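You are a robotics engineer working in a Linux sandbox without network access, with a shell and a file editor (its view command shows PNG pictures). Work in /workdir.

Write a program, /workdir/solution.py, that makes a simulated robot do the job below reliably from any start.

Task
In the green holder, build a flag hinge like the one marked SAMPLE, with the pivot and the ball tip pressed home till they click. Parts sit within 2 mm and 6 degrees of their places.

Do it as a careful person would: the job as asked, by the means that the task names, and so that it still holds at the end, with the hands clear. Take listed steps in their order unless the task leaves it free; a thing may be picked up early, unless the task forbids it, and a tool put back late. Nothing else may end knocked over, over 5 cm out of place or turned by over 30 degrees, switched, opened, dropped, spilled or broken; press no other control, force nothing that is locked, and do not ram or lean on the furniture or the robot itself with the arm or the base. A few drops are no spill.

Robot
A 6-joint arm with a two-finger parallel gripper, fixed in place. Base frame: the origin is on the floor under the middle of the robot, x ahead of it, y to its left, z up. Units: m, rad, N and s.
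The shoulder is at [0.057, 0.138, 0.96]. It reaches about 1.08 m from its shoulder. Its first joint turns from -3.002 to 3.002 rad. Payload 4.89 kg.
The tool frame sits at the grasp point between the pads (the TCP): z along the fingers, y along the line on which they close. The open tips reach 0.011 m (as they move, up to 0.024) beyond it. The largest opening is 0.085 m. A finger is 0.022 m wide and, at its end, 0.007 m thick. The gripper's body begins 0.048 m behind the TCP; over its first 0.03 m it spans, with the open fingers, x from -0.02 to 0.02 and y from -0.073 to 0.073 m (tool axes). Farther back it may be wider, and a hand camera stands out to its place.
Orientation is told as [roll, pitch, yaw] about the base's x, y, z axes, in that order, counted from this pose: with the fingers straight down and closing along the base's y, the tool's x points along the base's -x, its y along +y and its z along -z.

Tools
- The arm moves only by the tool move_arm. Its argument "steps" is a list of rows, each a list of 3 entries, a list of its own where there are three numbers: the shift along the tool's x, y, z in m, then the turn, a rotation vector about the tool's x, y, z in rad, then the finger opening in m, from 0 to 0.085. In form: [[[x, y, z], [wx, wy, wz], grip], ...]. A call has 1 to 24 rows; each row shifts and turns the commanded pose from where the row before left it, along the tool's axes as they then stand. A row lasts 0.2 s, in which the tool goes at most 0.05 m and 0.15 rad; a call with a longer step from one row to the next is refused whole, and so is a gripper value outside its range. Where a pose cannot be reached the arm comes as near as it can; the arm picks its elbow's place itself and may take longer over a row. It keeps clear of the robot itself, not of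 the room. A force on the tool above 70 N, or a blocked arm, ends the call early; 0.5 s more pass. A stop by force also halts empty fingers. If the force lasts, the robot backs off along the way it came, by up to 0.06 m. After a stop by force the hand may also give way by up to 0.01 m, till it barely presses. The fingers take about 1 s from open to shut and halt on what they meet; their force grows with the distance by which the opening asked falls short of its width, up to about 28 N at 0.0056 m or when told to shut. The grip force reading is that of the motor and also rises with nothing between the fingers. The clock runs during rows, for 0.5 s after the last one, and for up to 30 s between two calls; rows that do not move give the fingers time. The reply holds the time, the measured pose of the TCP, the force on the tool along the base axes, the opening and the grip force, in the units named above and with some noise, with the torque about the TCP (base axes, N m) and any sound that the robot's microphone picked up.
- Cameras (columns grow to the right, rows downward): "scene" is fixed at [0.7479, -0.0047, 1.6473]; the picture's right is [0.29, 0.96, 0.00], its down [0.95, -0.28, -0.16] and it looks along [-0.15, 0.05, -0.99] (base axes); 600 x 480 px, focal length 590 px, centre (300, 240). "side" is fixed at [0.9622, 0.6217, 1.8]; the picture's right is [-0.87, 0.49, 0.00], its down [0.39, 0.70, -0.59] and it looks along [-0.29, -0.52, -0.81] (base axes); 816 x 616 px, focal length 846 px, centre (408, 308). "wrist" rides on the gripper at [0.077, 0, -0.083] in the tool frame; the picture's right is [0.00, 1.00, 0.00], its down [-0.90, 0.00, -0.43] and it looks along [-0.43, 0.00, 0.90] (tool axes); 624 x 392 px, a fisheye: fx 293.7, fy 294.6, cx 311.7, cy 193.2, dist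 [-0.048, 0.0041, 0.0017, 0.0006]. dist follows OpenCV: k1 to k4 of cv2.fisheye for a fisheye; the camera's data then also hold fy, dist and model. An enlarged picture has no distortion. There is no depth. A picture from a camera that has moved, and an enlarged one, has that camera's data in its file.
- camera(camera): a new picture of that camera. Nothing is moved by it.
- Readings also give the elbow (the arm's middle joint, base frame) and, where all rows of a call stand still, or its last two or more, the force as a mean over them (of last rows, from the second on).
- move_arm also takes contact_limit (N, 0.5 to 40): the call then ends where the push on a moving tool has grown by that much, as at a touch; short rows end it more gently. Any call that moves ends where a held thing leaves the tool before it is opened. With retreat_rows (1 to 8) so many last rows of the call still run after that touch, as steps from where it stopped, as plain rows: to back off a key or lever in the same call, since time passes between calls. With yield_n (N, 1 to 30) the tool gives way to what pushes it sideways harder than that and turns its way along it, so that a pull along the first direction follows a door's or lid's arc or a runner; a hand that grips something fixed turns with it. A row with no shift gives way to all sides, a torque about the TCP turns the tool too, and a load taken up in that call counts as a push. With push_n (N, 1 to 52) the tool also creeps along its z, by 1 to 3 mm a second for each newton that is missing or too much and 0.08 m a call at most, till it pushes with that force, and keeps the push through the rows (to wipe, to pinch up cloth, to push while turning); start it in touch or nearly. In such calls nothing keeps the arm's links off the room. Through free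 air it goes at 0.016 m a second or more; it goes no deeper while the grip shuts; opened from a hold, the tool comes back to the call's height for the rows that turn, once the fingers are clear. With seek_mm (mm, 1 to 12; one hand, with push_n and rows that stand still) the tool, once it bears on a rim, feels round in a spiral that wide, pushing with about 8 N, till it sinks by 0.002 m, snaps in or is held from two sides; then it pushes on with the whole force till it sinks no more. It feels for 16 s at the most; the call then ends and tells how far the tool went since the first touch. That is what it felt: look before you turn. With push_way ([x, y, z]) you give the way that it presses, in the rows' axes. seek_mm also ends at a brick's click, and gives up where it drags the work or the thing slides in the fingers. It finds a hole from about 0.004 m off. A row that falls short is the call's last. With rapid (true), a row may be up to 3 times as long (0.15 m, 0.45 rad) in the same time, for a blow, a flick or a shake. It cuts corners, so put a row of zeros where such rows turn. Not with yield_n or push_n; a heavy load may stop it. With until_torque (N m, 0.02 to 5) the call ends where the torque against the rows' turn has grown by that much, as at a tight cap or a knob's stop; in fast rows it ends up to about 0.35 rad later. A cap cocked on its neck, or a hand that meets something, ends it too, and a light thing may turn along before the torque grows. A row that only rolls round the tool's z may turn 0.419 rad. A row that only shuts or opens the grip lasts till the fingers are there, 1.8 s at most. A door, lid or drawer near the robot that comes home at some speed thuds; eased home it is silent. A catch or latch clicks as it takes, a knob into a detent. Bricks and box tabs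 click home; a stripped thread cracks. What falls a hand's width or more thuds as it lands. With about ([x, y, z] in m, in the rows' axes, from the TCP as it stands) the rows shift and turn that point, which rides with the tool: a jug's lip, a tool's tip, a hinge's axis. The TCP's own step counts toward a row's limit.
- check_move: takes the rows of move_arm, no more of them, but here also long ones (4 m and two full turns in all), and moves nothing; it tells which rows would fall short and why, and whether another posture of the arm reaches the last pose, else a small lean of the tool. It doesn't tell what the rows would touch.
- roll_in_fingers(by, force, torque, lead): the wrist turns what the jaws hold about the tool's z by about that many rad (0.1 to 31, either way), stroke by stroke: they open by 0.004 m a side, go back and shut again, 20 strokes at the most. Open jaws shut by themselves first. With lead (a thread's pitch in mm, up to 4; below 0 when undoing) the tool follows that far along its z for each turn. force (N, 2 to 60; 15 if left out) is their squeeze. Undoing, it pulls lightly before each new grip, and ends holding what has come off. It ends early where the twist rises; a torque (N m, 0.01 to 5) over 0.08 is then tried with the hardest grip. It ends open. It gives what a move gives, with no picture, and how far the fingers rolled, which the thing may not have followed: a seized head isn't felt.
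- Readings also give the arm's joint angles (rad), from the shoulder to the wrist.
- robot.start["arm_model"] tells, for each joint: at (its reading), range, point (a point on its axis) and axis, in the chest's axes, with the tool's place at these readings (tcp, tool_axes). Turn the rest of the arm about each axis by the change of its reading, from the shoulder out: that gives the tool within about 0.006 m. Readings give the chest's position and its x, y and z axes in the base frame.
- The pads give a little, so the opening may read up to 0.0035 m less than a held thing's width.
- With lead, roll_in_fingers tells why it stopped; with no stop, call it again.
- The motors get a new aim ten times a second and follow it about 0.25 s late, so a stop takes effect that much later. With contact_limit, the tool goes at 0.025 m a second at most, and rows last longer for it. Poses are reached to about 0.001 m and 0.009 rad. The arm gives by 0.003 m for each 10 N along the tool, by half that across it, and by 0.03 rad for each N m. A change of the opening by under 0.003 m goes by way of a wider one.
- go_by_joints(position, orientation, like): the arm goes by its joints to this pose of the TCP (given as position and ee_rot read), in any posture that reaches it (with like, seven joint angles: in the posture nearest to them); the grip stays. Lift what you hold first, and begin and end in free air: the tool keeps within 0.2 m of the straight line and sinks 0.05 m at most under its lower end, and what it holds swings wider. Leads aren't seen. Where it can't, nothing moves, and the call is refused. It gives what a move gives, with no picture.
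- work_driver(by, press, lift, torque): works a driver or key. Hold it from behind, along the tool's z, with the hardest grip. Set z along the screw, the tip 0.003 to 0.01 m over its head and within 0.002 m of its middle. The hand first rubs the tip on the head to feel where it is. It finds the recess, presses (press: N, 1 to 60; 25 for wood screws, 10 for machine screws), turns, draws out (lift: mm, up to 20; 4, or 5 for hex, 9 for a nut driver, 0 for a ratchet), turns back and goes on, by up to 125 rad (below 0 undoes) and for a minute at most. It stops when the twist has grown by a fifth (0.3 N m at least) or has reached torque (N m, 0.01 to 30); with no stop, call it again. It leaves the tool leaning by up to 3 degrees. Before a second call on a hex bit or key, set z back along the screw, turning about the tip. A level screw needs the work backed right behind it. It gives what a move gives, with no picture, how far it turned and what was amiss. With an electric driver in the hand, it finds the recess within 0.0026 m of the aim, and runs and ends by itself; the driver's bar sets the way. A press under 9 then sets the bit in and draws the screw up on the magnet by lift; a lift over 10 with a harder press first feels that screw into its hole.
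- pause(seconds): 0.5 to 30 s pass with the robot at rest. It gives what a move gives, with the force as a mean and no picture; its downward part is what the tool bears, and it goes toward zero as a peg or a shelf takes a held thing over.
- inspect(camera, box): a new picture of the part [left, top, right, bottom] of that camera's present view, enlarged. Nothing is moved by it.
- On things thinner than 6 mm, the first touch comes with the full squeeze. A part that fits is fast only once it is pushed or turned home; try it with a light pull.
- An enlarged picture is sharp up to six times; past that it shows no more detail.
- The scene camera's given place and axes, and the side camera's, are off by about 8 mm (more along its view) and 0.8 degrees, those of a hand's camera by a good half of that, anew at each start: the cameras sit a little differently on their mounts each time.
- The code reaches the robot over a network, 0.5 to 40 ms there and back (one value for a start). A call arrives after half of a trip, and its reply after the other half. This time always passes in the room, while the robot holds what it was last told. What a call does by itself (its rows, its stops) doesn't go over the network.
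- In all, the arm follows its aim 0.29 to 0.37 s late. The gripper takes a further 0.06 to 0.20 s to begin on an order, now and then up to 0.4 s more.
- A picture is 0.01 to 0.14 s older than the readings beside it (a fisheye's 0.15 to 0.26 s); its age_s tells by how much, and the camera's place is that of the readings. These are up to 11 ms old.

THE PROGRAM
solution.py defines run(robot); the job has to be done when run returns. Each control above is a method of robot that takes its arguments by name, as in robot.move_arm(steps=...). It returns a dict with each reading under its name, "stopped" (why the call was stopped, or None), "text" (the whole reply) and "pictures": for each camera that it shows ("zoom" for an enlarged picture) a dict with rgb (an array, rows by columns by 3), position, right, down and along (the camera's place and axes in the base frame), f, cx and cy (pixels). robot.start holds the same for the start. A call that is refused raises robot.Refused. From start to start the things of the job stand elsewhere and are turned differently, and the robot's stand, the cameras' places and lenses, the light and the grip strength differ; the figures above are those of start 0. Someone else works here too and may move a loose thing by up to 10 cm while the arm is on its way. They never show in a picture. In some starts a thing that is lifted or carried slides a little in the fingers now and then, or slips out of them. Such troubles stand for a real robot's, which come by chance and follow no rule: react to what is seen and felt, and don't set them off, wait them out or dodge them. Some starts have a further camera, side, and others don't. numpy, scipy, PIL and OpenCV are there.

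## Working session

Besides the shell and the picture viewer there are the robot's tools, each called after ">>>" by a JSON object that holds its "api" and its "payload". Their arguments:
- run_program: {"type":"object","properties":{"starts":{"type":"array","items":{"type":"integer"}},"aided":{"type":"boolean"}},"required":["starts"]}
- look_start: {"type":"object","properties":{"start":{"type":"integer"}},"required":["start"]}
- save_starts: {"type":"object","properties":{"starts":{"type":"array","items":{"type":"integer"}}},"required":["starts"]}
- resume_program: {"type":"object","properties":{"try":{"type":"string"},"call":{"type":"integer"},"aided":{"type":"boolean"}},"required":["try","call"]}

Start 0 reads:
clock: 0.0
position: [0.5417, 0.144, 1.0133]
ee_rot: [0.002, 0.0, 0.0]
force: [-0.7, -0.7, 0.4]
torque: [-0.01, -0.03, 0.01]
gripper_width: 0.0855
grip_force: 0.0
joint angles: [0.019, 0.033, 0.0, 1.873, 1.906, 1.569, 0.019]
elbow: [0.0742, 0.0049, 1.3856]
chest position: [-0.0002, -0.0002, 0.9602]
chest axes: [[1.0, -0.0002, 0.0], [0.0002, 1.0, 0.0], [0.0, 0.0, 1.0]]
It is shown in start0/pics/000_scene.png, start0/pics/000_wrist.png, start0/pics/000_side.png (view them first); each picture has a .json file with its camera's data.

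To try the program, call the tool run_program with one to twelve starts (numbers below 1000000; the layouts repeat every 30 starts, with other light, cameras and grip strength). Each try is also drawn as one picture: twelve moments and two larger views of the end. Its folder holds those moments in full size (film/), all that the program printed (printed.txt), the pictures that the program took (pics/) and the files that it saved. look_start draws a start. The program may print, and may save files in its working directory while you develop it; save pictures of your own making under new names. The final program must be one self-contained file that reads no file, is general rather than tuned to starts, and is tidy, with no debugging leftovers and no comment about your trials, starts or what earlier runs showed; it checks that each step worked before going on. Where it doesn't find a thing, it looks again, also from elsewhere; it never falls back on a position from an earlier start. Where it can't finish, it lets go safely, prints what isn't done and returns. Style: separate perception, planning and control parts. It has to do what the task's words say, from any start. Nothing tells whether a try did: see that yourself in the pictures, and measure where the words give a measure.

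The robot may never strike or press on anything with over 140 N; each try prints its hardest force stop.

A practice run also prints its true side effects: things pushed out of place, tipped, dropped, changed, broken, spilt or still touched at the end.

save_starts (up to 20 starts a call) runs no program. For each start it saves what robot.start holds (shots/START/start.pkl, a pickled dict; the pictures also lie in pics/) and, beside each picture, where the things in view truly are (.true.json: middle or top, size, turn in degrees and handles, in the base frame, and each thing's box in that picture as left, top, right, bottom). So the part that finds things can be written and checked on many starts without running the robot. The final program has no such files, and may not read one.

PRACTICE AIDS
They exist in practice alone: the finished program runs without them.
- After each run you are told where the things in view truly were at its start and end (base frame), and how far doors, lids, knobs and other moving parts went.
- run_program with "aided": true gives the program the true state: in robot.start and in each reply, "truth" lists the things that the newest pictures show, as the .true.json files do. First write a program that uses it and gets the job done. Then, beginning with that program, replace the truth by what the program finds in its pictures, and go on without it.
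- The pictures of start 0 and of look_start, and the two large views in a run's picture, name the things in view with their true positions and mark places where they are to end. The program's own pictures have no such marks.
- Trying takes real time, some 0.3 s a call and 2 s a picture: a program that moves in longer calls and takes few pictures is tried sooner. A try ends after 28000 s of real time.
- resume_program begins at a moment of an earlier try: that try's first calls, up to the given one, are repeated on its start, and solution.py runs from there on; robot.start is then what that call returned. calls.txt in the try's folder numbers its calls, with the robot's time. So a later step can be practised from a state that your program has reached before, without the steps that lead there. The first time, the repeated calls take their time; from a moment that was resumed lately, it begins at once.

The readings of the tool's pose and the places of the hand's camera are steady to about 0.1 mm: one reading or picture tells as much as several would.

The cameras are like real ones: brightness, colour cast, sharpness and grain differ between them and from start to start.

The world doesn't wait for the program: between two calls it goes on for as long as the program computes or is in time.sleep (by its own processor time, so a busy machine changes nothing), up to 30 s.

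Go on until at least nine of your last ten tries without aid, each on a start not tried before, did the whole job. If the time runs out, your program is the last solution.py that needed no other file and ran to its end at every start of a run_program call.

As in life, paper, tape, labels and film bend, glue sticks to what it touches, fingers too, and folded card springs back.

```bash
cd /workdir; ls -laR . | head -50; cat start0/pics/*.json; nproc; python3 -V
```

```text
.:
total 16
drwxr-xr-x  4 agent agent 4096 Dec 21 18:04 .
drwxr-xr-x 22 root  root  4096 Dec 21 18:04 ..
drwxr-xr-x  2 agent agent 4096 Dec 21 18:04 pics
drwxr-xr-x  3 agent agent 4096 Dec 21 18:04 start0

./pics:
total 8
drwxr-xr-x 2 agent agent 4096 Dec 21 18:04 .
drwxr-xr-x 4 agent agent 4096 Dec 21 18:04 ..

./start0:
total 12
drwxr-xr-x 3 agent agent 4096 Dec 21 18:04 .
drwxr-xr-x 4 agent agent 4096 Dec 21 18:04 ..
drwxr-xr-x 2 agent agent 4096 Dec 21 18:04 pics

./start0/pics:
total 1276
drwxr-xr-x 2 agent agent   4096 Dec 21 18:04 .
drwxr-xr-x 3 agent agent   4096 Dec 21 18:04 ..
-rw-r--r-- 1 agent agent    197 Jan  1  1970 000_scene.json
-rw-r--r-- 1 agent agent 350951 Jan  1  1970 000_scene.png
-rw-r--r-- 1 agent agent    194 Jan  1  1970 000_side.json
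-rw-r--r-- 1 agent agent 618720 Jan  1  1970 000_side.png
-rw-r--r-- 1 agent agent    268 Jan  1  1970 000_wrist.json
-rw-r--r-- 1 agent agent 309617 Jan  1  1970 000_wrist.png
{"position": [0.7479, -0.0047, 1.6473], "right": [0.2879, 0.9576, 0.0], "down": [0.9455, -0.2843, -0.159], "along": [-0.1522, 0.0458, -0.9873], "f": 589.8, "cx": 300.0, "cy": 240.0, "age_s": 0.035}{"position": [0.9622, 0.6217, 1.8], "right": [-0.8728, 0.488, 0.0], "down": [0.3932, 0.7032, -0.5924], "along": [-0.2891, -0.5171, -0.8056], "f": 846.2, "cx": 408.0, "cy": 308.0, "age_s": 0.046}{"position": [0.4648, 0.1428, 1.0977], "right": [-0.0, 1.0, 0.0019], "down": [0.9027, -0.0008, 0.4301], "along": [0.4301, 0.0018, -0.9027], "f": 293.7, "cx": 311.7, "cy": 193.2, "fy": 294.6, "dist": [-0.048, 0.0041, 0.0017, 0.0006], "model": "fisheye", "age_s": 0.199}2
Python 3.13.15
```

View /workdir/start0/pics/000_scene.png

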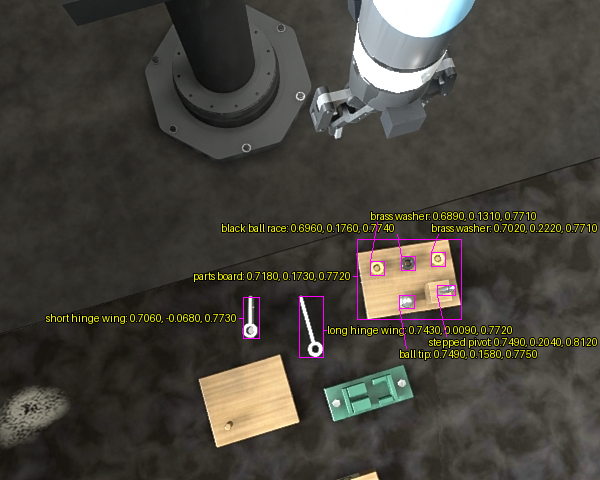

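View /workdir/start0/pics/000_wrist.png

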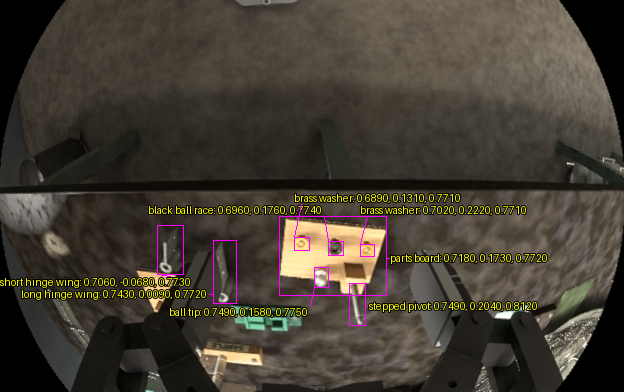

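View /workdir/start0/pics/000_side.png

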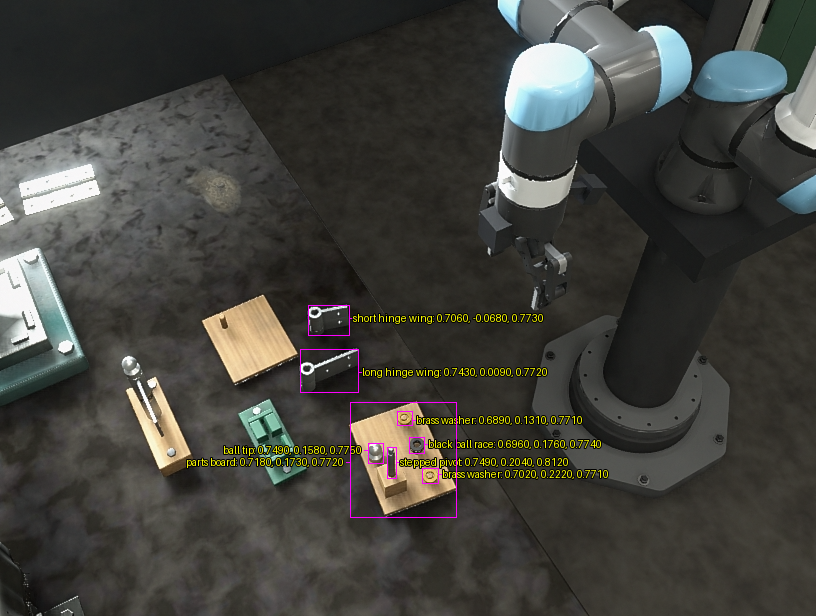

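>>> {"api": "save_starts", "payload": {"starts": [0,1,2,3,4,5,6,7,8,9,10,11,12,13,14,15,16,17,18,19]}}

```text
shots/0: start.pkl, pics/000_scene.true.json, pics/000_wrist.true.json, pics/000_side.true.json
shots/1: start.pkl, pics/000_scene.true.json, pics/000_wrist.true.json, pics/000_side.true.json
shots/2: start.pkl, pics/000_scene.true.json, pics/000_wrist.true.json, pics/000_side.true.json
shots/3: start.pkl, pics/000_scene.true.json, pics/000_wrist.true.json, pics/000_side.true.json
shots/4: start.pkl, pics/000_scene.true.json, pics/000_wrist.true.json, pics/000_side.true.json
shots/5: start.pkl, pics/000_scene.true.json, pics/000_wrist.true.json, pics/000_side.true.json
shots/6: start.pkl, pics/000_scene.true.json, pics/000_wrist.true.json, pics/000_side.true.json
shots/7: start.pkl, pics/000_scene.true.json, pics/000_wrist.true.json, pics/000_side.true.json
shots/8: start.pkl, pics/000_scene.true.json, pics/000_wrist.true.json, pics/000_side.true.json
shots/9: start.pkl, pics/000_scene.true.json, pics/000_wrist.true.json, pics/000_side.true.json
shots/10: start.pkl, pics/000_scene.true.json, pics/000_wrist.true.json, pics/000_side.true.json
shots/11: start.pkl, pics/000_scene.true.json, pics/000_wrist.true.json, pics/000_side.true.json
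shots/12: start.pkl, pics/000_scene.true.json, pics/000_wrist.true.json, pics/000_side.true.json
shots/13: start.pkl, pics/000_scene.true.json, pics/000_wrist.true.json, pics/000_side.true.json
shots/14: start.pkl, pics/000_scene.true.json, pics/000_wrist.true.json, pics/000_side.true.json
shots/15: start.pkl, pics/000_scene.true.json, pics/000_wrist.true.json, pics/000_side.true.json
shots/16: start.pkl, pics/000_scene.true.json, pics/000_wrist.true.json, pics/000_side.true.json
shots/17: start.pkl, pics/000_scene.true.json, pics/000_wrist.true.json, pics/000_side.true.json
shots/18: start.pkl, pics/000_scene.true.json, pics/000_wrist.true.json, pics/000_side.true.json
shots/19: start.pkl, pics/000_scene.true.json, pics/000_wrist.true.json, pics/000_side.true.json
```

>>> {"api": "save_starts", "payload": {"starts": [20,21,22,23,24,25,26,27,28,29]}}

```text
shots/20: start.pkl, pics/000_scene.true.json, pics/000_wrist.true.json, pics/000_side.true.json
shots/21: start.pkl, pics/000_scene.true.json, pics/000_wrist.true.json, pics/000_side.true.json
shots/22: start.pkl, pics/000_scene.true.json, pics/000_wrist.true.json, pics/000_side.true.json
shots/23: start.pkl, pics/000_scene.true.json, pics/000_wrist.true.json, pics/000_side.true.json
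shots/24: start.pkl, pics/000_scene.true.json, pics/000_wrist.true.json, pics/000_side.true.json
shots/25: start.pkl, pics/000_scene.true.json, pics/000_wrist.true.json, pics/000_side.true.json
shots/26: start.pkl, pics/000_scene.true.json, pics/000_wrist.true.json, pics/000_side.true.json
shots/27: start.pkl, pics/000_scene.true.json, pics/000_wrist.true.json, pics/000_side.true.json
shots/28: start.pkl, pics/000_scene.true.json, pics/000_wrist.true.json, pics/000_side.true.json
shots/29: start.pkl, pics/000_scene.true.json, pics/000_wrist.true.json, pics/000_side.true.json
```

```bash
cd /workdir; ls shots/0 shots/0/pics; cat shots/0/pics/000_side.true.json; python3 -c "
import pickle
s=pickle.load(open('shots/0/start.pkl','rb'))
for k,v in s.items():
    if k!='pictures': print(k,v)
for k,v in s['pictures'].items(): print(k,{a:(b if a!='rgb' else b.shape) for a,b in v.items()})
"; pip list 2>/dev/null
```

```text
shots/0:
pics
start.pkl

shots/0/pics:
000_scene.json
000_scene.png
000_scene.true.json
000_side.json
000_side.png
000_side.true.json
000_wrist.json
000_wrist.png
000_wrist.true.json
{"time_s": 0.0, "things": [{"name": "short hinge wing", "centre": [0.706, -0.068, 0.773], "size": [0.058, 0.02, 0.046], "yaw": 164.0, "tilt": 0, "foot_top_z": [0.75, 0.796], "box": [308, 305, 349, 335]}, {"name": "brass washer", "centre": [0.702, 0.222, 0.771], "size": [0.02, 0.02, 0.003], "yaw": -98.0, "tilt": 0, "foot_top_z": [0.77, 0.773], "box": [422, 468, 438, 483]}, {"name": "black ball race", "centre": [0.696, 0.176, 0.774], "size": [0.02, 0.02, 0.008], "yaw": -98.0, "tilt": 0, "foot_top_z": [0.77, 0.778], "box": [409, 437, 424, 453]}, {"name": "brass washer", "centre": [0.689, 0.131, 0.771], "size": [0.02, 0.02, 0.003], "yaw": -98.0, "tilt": 0, "foot_top_z": [0.77, 0.773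], "box": [397, 411, 412, 425]}, {"name": "long hinge wing", "centre": [0.743, 0.009, 0.772], "size": [0.088, 0.02, 0.046], "yaw": 179.0, "tilt": 3, "foot_top_z": [0.746, 0.797], "box": [300, 349, 358, 392]}, {"name": "stepped pivot", "centre": [0.749, 0.204, 0.812], "size": [0.01, 0.01, 0.105], "yaw": -98.0, "tilt": 0, "foot_top_z": [0.76, 0.865], "box": [387, 447, 396, 478]}, {"name": "ball tip", "centre": [0.749, 0.158, 0.775], "size": [0.02, 0.02, 0.03], "yaw": 85.0, "tilt": 0, "foot_top_z": [0.76, 0.79], "box": [368, 443, 383, 463]}, {"name": "parts board", "centre": [0.718, 0.173, 0.772], "size": [0.14, 0.1, 0.045], "yaw": -98.0, "tilt": 0, "foot_top_z": [0.75, 0.795], "box": [350, 402, 456, 517]}]}stopped None
text clock: 0.0
position: [0.5417, 0.144, 1.0133]
ee_rot: [0.002, 0.0, 0.0]
force: [-0.7, -0.7, 0.4]
torque: [-0.01, -0.03, 0.01]
gripper_width: 0.0855
grip_force: 0.0
joint angles: [0.019, 0.033, 0.0, 1.873, 1.906, 1.569, 0.019]
elbow: [0.0742, 0.0049, 1.3856]
chest position: [-0.0002, -0.0002, 0.9602]
chest axes: [[1.0, -0.0002, 0.0], [0.0002, 1.0, 0.0], [0.0, 0.0, 1.0]]
clock 0.0
position [0.5417, 0.144, 1.0133]
ee_rot [0.002, 0.0, 0.0]
force [-0.7, -0.7, 0.4]
torque [-0.01, -0.03, 0.01]
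gripper_width 0.0855
grip_force 0.0
joint angles [0.019, 0.033, 0.0, 1.873, 1.906, 1.569, 0.019]
elbow [0.0742, 0.0049, 1.3856]
chest position [-0.0002, -0.0002, 0.9602]
chest axes [[1.0, -0.0002, 0.0], [0.0002, 1.0, 0.0], [0.0, 0.0, 1.0]]
arm_model {'at': [0.0199, 0.03351, 0.0, 1.87309, 1.90642, 1.56853, 0.0199], 'range': [[-2.96706, 2.96706], [-1.65806, 1.95477], [0.0, 0.0], [0.03491, 2.86234], [-1.15192, 4.76475], [-2.96706, 2.96706], [-3.05433, 3.05433]], 'point': [[0.06, 0.0, 0.0], [0.0573, 0.138, 0.0], [0.0573, 0.138, 0.0], [0.0741, 0.0073, 0.4248], [0.4441, 0.0146, 0.2955], [0.4416, 0.1416, 0.2955], [0.5416, 0.1438, 0.1955]], 'axis': [[0.0, 0.0, 1.0], [-0.0199, 0.9998, 0.0], [0.0, 0.0, 0.0], [-0.0199, 0.9998, 0.0], [0.0199, -0.9998, 0.0], [-0.9998, -0.0199, 0.0003], [-0.0003, 0.0023, -1.0]], 'slides': [False, False, False, False, False, False, False], 'tcp': [0.5415, 0.1441, 0.0535], 'tool_axes': [[-1.0, 0.0, 0.0003], [0.0, 1.0, 0.0023], [-0.0003, 0.0023, -1.0]]}
scene {'position': array([ 0.7479, -0.0047,  1.6473]), 'right': array([0.2879, 0.9576, 0.    ]), 'down': array([ 0.9455, -0.2843, -0.159 ]), 'along': array([-0.1522,  0.0458, -0.9873]), 'f': 589.8, 'cx': 300.0, 'cy': 240.0, 'age_s': 0.035, 'rgb': (480, 600, 3)}
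wrist {'position': array([0.4648, 0.1428, 1.0977]), 'right': array([-0.    ,  1.    ,  0.0019]), 'down': array([ 9.027e-01, -8.000e-04,  4.301e-01]), 'along': array([ 0.4301,  0.0018, -0.9027]), 'f': 293.7, 'cx': 311.7, 'cy': 193.2, 'fy': 294.6, 'dist': array([-0.048 ,  0.0041,  0.0017,  0.0006]), 'model': 'fisheye', 'age_s': 0.199, 'rgb': (392, 624, 3)}
side {'position': array([0.9622, 0.6217, 1.8   ]), 'right': array([-0.8728,  0.488 ,  0.    ]), 'down': array([ 0.3932,  0.7032, -0.5924]), 'along': array([-0.2891, -0.5171, -0.8056]), 'f': 846.2, 'cx': 408.0, 'cy': 308.0, 'age_s': 0.046, 'rgb': (616, 816, 3)}
```

```bash
cd /workdir; python3 -c "
import pickle,json
import numpy as np
from PIL import Image, ImageDraw
for g in range(3):
    M=Image.new('RGB',(600*4,480*3))
    for i in range(10):
        s=pickle.load(open(f'shots/{g*10+i}/start.pkl','rb'))
        im=Image.fromarray(s['pictures']['scene']['rgb']); ImageDraw.Draw(im).text((5,5),str(g*10+i),fill='yellow')
        M.paste(im,((i%4)*600,(i//4)*480))
    M.save(f'pics/m{g}.png')
for i in range(30):
    s=pickle.load(open(f'shots/{i}/start.pkl','rb'))
    print(i,s['position'],s['ee_rot'],list(s['pictures']),s['pictures']['scene']['position'],s['pictures']['scene']['f'],s['pictures']['scene']['rgb'].shape,s['chest position'],s['pictures']['wrist']['f'])
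    th={}
    for c in ['scene','side','wrist']:
        try:
            for t in json.load(open(f'shots/{i}/pics/000_{c}.true.json'))['things']: th[(t['name'],tuple(t['centre']))]=t
        except Exception as e: print(e)
    for k in sorted(th): t=th[k]; print('    ',t['name'],t['centre'],t['size'],t['yaw'],t['tilt'],t['foot_top_z'])
" > pics/all.txt; head -120 pics/all.txt; python3 -c "import numpy,scipy,cv2,PIL;print(numpy.__version__,scipy.__version__,cv2.__version__,PIL.__version__)"
```

```text
0 [0.5417, 0.144, 1.0133] [0.002, 0.0, 0.0] ['scene', 'wrist', 'side'] [ 0.7479 -0.0047  1.6473] 589.8 (480, 600, 3) [-0.0002, -0.0002, 0.9602] 293.7
     ball tip [0.749, 0.158, 0.775] [0.02, 0.02, 0.03] 85.0 0 [0.76, 0.79]
     black ball race [0.696, 0.176, 0.774] [0.02, 0.02, 0.008] -98.0 0 [0.77, 0.778]
     brass washer [0.689, 0.131, 0.771] [0.02, 0.02, 0.003] -98.0 0 [0.77, 0.773]
     brass washer [0.702, 0.222, 0.771] [0.02, 0.02, 0.003] -98.0 0 [0.77, 0.773]
     long hinge wing [0.743, 0.009, 0.772] [0.088, 0.02, 0.046] 179.0 3 [0.746, 0.797]
     parts board [0.718, 0.173, 0.772] [0.14, 0.1, 0.045] -98.0 0 [0.75, 0.795]
     short hinge wing [0.706, -0.068, 0.773] [0.058, 0.02, 0.046] 164.0 0 [0.75, 0.796]
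     stepped pivot [0.749, 0.204, 0.812] [0.01, 0.01, 0.105] -98.0 0 [0.76, 0.865]
1 [0.4816, -0.0555, 1.0018] [0.0, 0.0, 0.0] ['scene', 'wrist', 'side'] [0.6052 0.0354 1.7444] 486.0 (480, 600, 3) [-0.0, 0.0, 0.9601] 293.7
     ball tip [0.796, 0.109, 0.775] [0.02, 0.02, 0.03] -123.0 0 [0.76, 0.79]
     black ball race [0.772, 0.161, 0.774] [0.02, 0.02, 0.008] -123.0 0 [0.77, 0.778]
     brass washer [0.747, 0.123, 0.771] [0.02, 0.02, 0.003] -123.0 0 [0.77, 0.773]
     brass washer [0.797, 0.2, 0.771] [0.02, 0.02, 0.003] -123.0 0 [0.77, 0.773]
     long hinge wing [0.924, -0.278, 0.772] [0.088, 0.02, 0.046] -166.0 3 [0.746, 0.797]
     parts board [0.79, 0.149, 0.772] [0.14, 0.1, 0.045] -123.0 0 [0.75, 0.795]
     short hinge wing [0.866, -0.048, 0.778] [0.058, 0.02, 0.046] 12.0 10 [0.749, 0.806]
     stepped pivot [0.832, 0.164, 0.812] [0.01, 0.01, 0.105] -123.0 0 [0.76, 0.865]
2 [0.5385, 0.2242, 1.0435] [0.0, 0.0, 0.0] ['scene', 'wrist', 'side'] [0.9041 0.0821 1.6785] 563.9 (480, 600, 3) [-0.0001, -0.0, 0.9599] 293.7
     ball tip [0.747, 0.004, 0.775] [0.02, 0.02, 0.03] -126.0 0 [0.76, 0.79]
     black ball race [0.725, 0.057, 0.774] [0.02, 0.02, 0.008] -126.0 0 [0.77, 0.778]
     brass washer [0.698, 0.02, 0.771] [0.02, 0.02, 0.003] -126.0 0 [0.77, 0.773]
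     brass washer [0.752, 0.095, 0.771] [0.02, 0.02, 0.003] -126.0 0 [0.77, 0.773]
     long hinge wing [0.783, -0.311, 0.772] [0.088, 0.02, 0.046] 45.0 3 [0.746, 0.797]
     parts board [0.742, 0.044, 0.772] [0.14, 0.1, 0.045] -126.0 0 [0.75, 0.795]
     short hinge wing [0.654, -0.136, 0.757] [0.058, 0.02, 0.046] 91.0 90 [0.742, 0.771]
     stepped pivot [0.785, 0.057, 0.812] [0.01, 0.01, 0.105] -126.0 0 [0.76, 0.865]
3 [0.2736, -0.3662, 1.0876] [0.0, 0.0, 0.0] ['scene', 'wrist', 'side'] [ 0.593  -0.0112  1.7519] 574.7 (480, 600, 3) [0.0, -0.0001, 0.9601] 293.7
     ball tip [0.735, 0.023, 0.775] [0.02, 0.02, 0.03] 160.0 0 [0.76, 0.79]
     black ball race [0.691, 0.025, 0.774] [0.02, 0.02, 0.008] -95.0 0 [0.77, 0.778]
     brass washer [0.686, -0.021, 0.771] [0.02, 0.02, 0.003] -95.0 0 [0.77, 0.773]
     brass washer [0.695, 0.071, 0.771] [0.02, 0.02, 0.003] -95.0 0 [0.77, 0.773]
     long hinge wing [0.694, -0.134, 0.772] [0.088, 0.02, 0.046] -59.0 3 [0.746, 0.797]
     short hinge wing [0.653, -0.345, 0.773] [0.058, 0.02, 0.046] 45.0 0 [0.75, 0.796]
     stepped pivot [0.742, 0.055, 0.812] [0.01, 0.01, 0.105] -95.0 0 [0.76, 0.865]
4 [0.4823, 0.3381, 1.0015] [0.0, 0.0, 0.0] ['scene', 'wrist', 'side'] [ 0.5873 -0.0979  1.7819] 442.9 (480, 600, 3) [-0.0001, 0.0, 0.9602] 293.7
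     ball tip [0.865, 0.122, 0.775] [0.02, 0.02, 0.03] -53.0 0 [0.76, 0.79]
     black ball race [0.808, 0.116, 0.774] [0.02, 0.02, 0.008] -53.0 0 [0.77, 0.778]
     brass washer [0.78, 0.153, 0.771] [0.02, 0.02, 0.003] -53.0 0 [0.77, 0.773]
     brass washer [0.835, 0.08, 0.771] [0.02, 0.02, 0.003] -53.0 0 [0.77, 0.773]
     long hinge wing [0.839, -0.279, 0.772] [0.088, 0.02, 0.046] 82.0 3 [0.746, 0.797]
     short hinge wing [0.638, -0.283, 0.757] [0.058, 0.02, 0.046] 84.0 90 [0.742, 0.771]
     stepped pivot [0.826, 0.174, 0.812] [0.01, 0.01, 0.105] -53.0 0 [0.76, 0.865]
5 [0.5532, -0.1723, 0.9928] [0.0, 0.0, 0.0] ['scene', 'wrist', 'side'] [0.8833 0.1674 1.6593] 481.6 (480, 600, 3) [0.0002, -0.0, 0.9602] 293.7
     ball tip [0.888, 0.212, 0.775] [0.02, 0.02, 0.03] -79.0 0 [0.76, 0.79]
     black ball race [0.834, 0.232, 0.774] [0.02, 0.02, 0.008] -79.0 0 [0.77, 0.778]
     brass washer [0.826, 0.278, 0.771] [0.02, 0.02, 0.003] -79.0 0 [0.77, 0.773]
     brass washer [0.843, 0.187, 0.771] [0.02, 0.02, 0.003] -79.0 0 [0.77, 0.773]
     long hinge wing [0.701, -0.151, 0.772] [0.088, 0.02, 0.046] -154.0 3 [0.746, 0.797]
     parts board [0.844, -0.125, 0.768] [0.124, 0.1, 0.036] -102.0 0 [0.75, 0.786]
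     short hinge wing [0.87, -0.114, 0.783] [0.058, 0.02, 0.046] -76.0 0 [0.76, 0.806]
     stepped pivot [0.876, 0.276, 0.812] [0.01, 0.01, 0.105] -79.0 0 [0.76, 0.865]
6 [0.6305, -0.1348, 1.0722] [0.0, 0.0, 0.0] ['scene', 'wrist', 'side'] [ 0.8084 -0.2343  1.7242] 541.3 (480, 600, 3) [0.0, -0.0001, 0.9602] 293.7
     ball tip [0.899, 0.162, 0.775] [0.02, 0.02, 0.03] -118.0 0 [0.76, 0.79]
     black ball race [0.84, 0.199, 0.774] [0.02, 0.02, 0.008] -91.0 0 [0.77, 0.778]
     brass washer [0.838, 0.153, 0.771] [0.02, 0.02, 0.003] -91.0 0 [0.77, 0.773]
     brass washer [0.841, 0.245, 0.771] [0.02, 0.02, 0.003] -91.0 0 [0.77, 0.773]
     long hinge wing [0.638, -0.02, 0.772] [0.088, 0.02, 0.046] -132.0 3 [0.746, 0.797]
     parts board [0.77, -0.155, 0.768] [0.124, 0.1, 0.036] -90.0 0 [0.75, 0.786]
     short hinge wing [0.845, -0.3, 0.773] [0.058, 0.02, 0.046] 21.0 0 [0.75, 0.796]
     stepped pivot [0.889, 0.233, 0.812] [0.01, 0.01, 0.105] -91.0 0 [0.76, 0.865]
7 [0.4358, 0.3731, 1.0906] [0.0, 0.0, 0.0] ['scene', 'wrist', 'side'] [0.6405 0.1938 1.7536] 494.5 (480, 600, 3) [0.0001, -0.0, 0.96] 293.7
     ball tip [0.898, 0.205, 0.775] [0.02, 0.02, 0.03] 2.0 0 [0.76, 0.79]
     black ball race [0.851, 0.241, 0.774] [0.02, 0.02, 0.008] -79.0 0 [0.77, 0.778]
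     brass washer [0.843, 0.287, 0.771] [0.02, 0.02, 0.003] -79.0 0 [0.77, 0.773]
     brass washer [0.86, 0.196, 0.771] [0.02, 0.02, 0.003] -79.0 0 [0.77, 0.773]
     long hinge wing [0.777, 0.073, 0.772] [0.088, 0.02, 0.046] 51.0 3 [0.746, 0.797]
     short hinge wing [0.676, -0.106, 0.773] [0.058, 0.02, 0.046] -141.0 0 [0.75, 0.796]
     stepped pivot [0.893, 0.285, 0.812] [0.01, 0.01, 0.105] -79.0 0 [0.76, 0.865]
8 [0.5463, -0.2962, 1.0227] [0.0, 0.0, 0.0] ['scene', 'wrist', 'side'] [0.9521 0.0892 1.6323] 659.4 (480, 600, 3) [-0.0, 0.0001, 0.9604] 293.7
     ball tip [0.752, 0.109, 0.775] [0.02, 0.02, 0.03] -82.0 0 [0.76, 0.79]
     black ball race [0.731, 0.163, 0.774] [0.02, 0.02, 0.008] -116.0 0 [0.77, 0.778]
     brass washer [0.711, 0.121, 0.771] [0.02, 0.02, 0.003] -116.0 0 [0.77, 0.773]
     brass washer [0.751, 0.204, 0.771] [0.02, 0.02, 0.003] -116.0 0 [0.77, 0.773]
     long hinge wing [0.766, -0.07, 0.772] [0.088, 0.02, 0.046] 121.0 3 [0.746, 0.797]
     parts board [0.82, -0.205, 0.768] [0.124, 0.1, 0.036] -90.0 0 [0.75, 0.786]
     short hinge wing [0.899, -0.146, 0.773] [0.058, 0.02, 0.046] -71.0 0 [0.75, 0.796]
     stepped pivot [0.79, 0.173, 0.812] [0.01, 0.01, 0.105] -116.0 0 [0.76, 0.865]
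9 [0.5394, -0.0118, 1.0837] [0.0, 0.0, 0.0] ['scene', 'wrist', 'side'] [ 0.7864 -0.0649  1.6659] 598.4 (480, 600, 3) [0.0001, 0.0001, 0.96] 293.7
     ball tip [0.782, 0.056, 0.775] [0.02, 0.02, 0.03] -81.0 0 [0.76, 0.79]
     black ball race [0.71, 0.094, 0.774] [0.02, 0.02, 0.008] -70.0 0 [0.77, 0.778]
     brass washer [0.694, 0.137, 0.771] [0.02, 0.02, 0.003] -70.0 0 [0.77, 0.773]
     brass washer [0.725, 0.051, 0.771] [0.02, 0.02, 0.003] -70.0 0 [0.77, 0.773]
     long hinge wing [0.817, -0.178, 0.772] [0.088, 0.02, 0.046] 171.0 3 [0.746, 0.797]
     parts board [0.686, -0.212, 0.768] [0.124, 0.1, 0.036] -94.0 0 [0.75, 0.786]
     parts board [0.73, 0.101, 0.772] [0.14, 0.1, 0.045] -70.0 0 [0.75, 0.795]
     short hinge wing [0.642, -0.267, 0.783] [0.058, 0.02, 0.046] -145.0 0 [0.76, 0.806]
     stepped pivot [0.744, 0.144, 0.812] [0.01, 0.01, 0.105] -70.0 0 [0.76, 0.865]
10 [0.3745, 0.4124, 1.0057] [0.0, 0.0, 0.0] ['scene', 'wrist', 'side'] [0.7468 0.0213 1.7393] 535.3 (480, 600, 3) [-0.0001, -0.0001, 0.9601] 293.7
     ball tip [0.909, 0.315, 0.775] [0.02, 0.02, 0.03] -170.0 0 [0.76, 0.79]
     black ball race [0.862, 0.344, 0.774] [0.02, 0.02, 0.008] -107.0 0 [0.77, 0.778]
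     brass washer [0.848, 0.3, 0.771] [0.02, 0.02, 0.003] -107.0 0 [0.77, 0.773]
     brass washer [0.875, 0.388, 0.771] [0.02, 0.02, 0.003] -107.0 0 [0.77, 0.773]
     long hinge wing [0.746, 0.091, 0.772] [0.088, 0.02, 0.046] 159.0 3 [0.746, 0.797]
     short hinge wing [0.734, -0.032, 0.773] [0.058, 0.02, 0.046] -108.0 0 [0.75, 0.796]
     stepped pivot [0.919, 0.363, 0.812] [0.01, 0.01, 0.105] -107.0 0 [0.76, 0.865]
11 [0.5148, 0.2218, 0.9954] [0.0, 0.0, 0.001] ['scene', 'wrist', 'side'] [ 0.6732 -0.2601  1.6343] 659.4 (480, 600, 3) [-0.0003, 0.0, 0.9598] 293.7
     ball tip [0.781, 0.117, 0.775] [0.02, 0.02, 0.03] -96.0 0 [0.76, 0.79]
     black ball race [0.748, 0.117, 0.774] [0.02, 0.02, 0.008] -99.0 0 [0.77, 0.778]
     brass washer [0.741, 0.072, 0.771] [0.02, 0.02, 0.003] -99.0 0 [0.77, 0.773]
     brass washer [0.755, 0.162, 0.771] [0.02, 0.02, 0.003] -99.0 0 [0.77, 0.773]
     long hinge wing [0.794, -0.103, 0.756] [0.088, 0.02, 0.046] 103.0 90 [0.742, 0.771]
     parts board [0.769, 0.114, 0.772] [0.14, 0.1, 0.045] -99.0 0 [0.75, 0.795]
     short hinge wing [0.708, -0.184, 0.773] [0.058, 0.02, 0.046] -18.0 0 [0.75, 0.796]
     stepped pivot [0.802, 0.144, 0.812] [0.01, 0.01, 0.105] -99.0 0 [0.76, 0.865]
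12 [0.5473, 0.0145, 1.095] [0.0, 0.0, 0.0] ['scene', 'wrist', 'side'] [0.8193 0.3229 1.7002] 545.0 (480, 600, 3) [-0.0001, 0.0002, 0.96] 293.7
     ball tip [0.669, 0.602, 0.775] [0.02, 0.02, 0.03] -32.0 0 [0.76, 0.79]
     black ball race [0.617, 0.577, 0.774] [0.02, 0.02, 0.008] -32.0 0 [0.77, 0.778]
     brass washer [0.578, 0.602, 0.771] [0.02, 0.02, 0.003] -32.0 0 [0.77, 0.773]
     brass washer [0.656, 0.553, 0.771] [0.02, 0.02, 0.003] -32.0 0 [0.77, 0.773]
     long hinge wing [0.876, 0.218, 0.772] [0.088, 0.02, 0.046] 45.0 3 [0.746, 0.797]
     short hinge wing [0.773, 0.441, 0.777] [0.058, 0.02, 0.046] 23.0 9 [0.75, 0.805]
     stepped pivot [0.614, 0.637, 0.812] [0.01, 0.01, 0.105] -32.0 0 [0.76, 0.865]
13 [0.5612, -0.1149, 1.0042] [0.0, 0.0, 0.0] ['scene', 'wrist', 'side'] [0.694  0.0218 1.7082] 614.9 (480, 600, 3) [0.0, -0.0, 0.9599] 293.7
     ball tip [0.849, 0.191, 0.775] [0.02, 0.02, 0.03] -88.0 0 [0.76, 0.79]
     black ball race [0.799, 0.219, 0.774] [0.02, 0.02, 0.008] -88.0 0 [0.77, 0.778]
     brass washer [0.798, 0.265, 0.771] [0.02, 0.02, 0.003] -88.0 0 [0.77, 0.773]
     brass washer [0.801, 0.173, 0.771] [0.02, 0.02, 0.003] -88.0 0 [0.77, 0.773]
     long hinge wing [0.962, -0.125, 0.772] [0.088, 0.02, 0.046] 84.0 3 [0.746, 0.797]
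     parts board [0.848, -0.039, 0.768] [0.124, 0.1, 0.036] -97.0 0 [0.75, 0.786]
2.3.5 1.16.1 4.12.0 12.3.0
```

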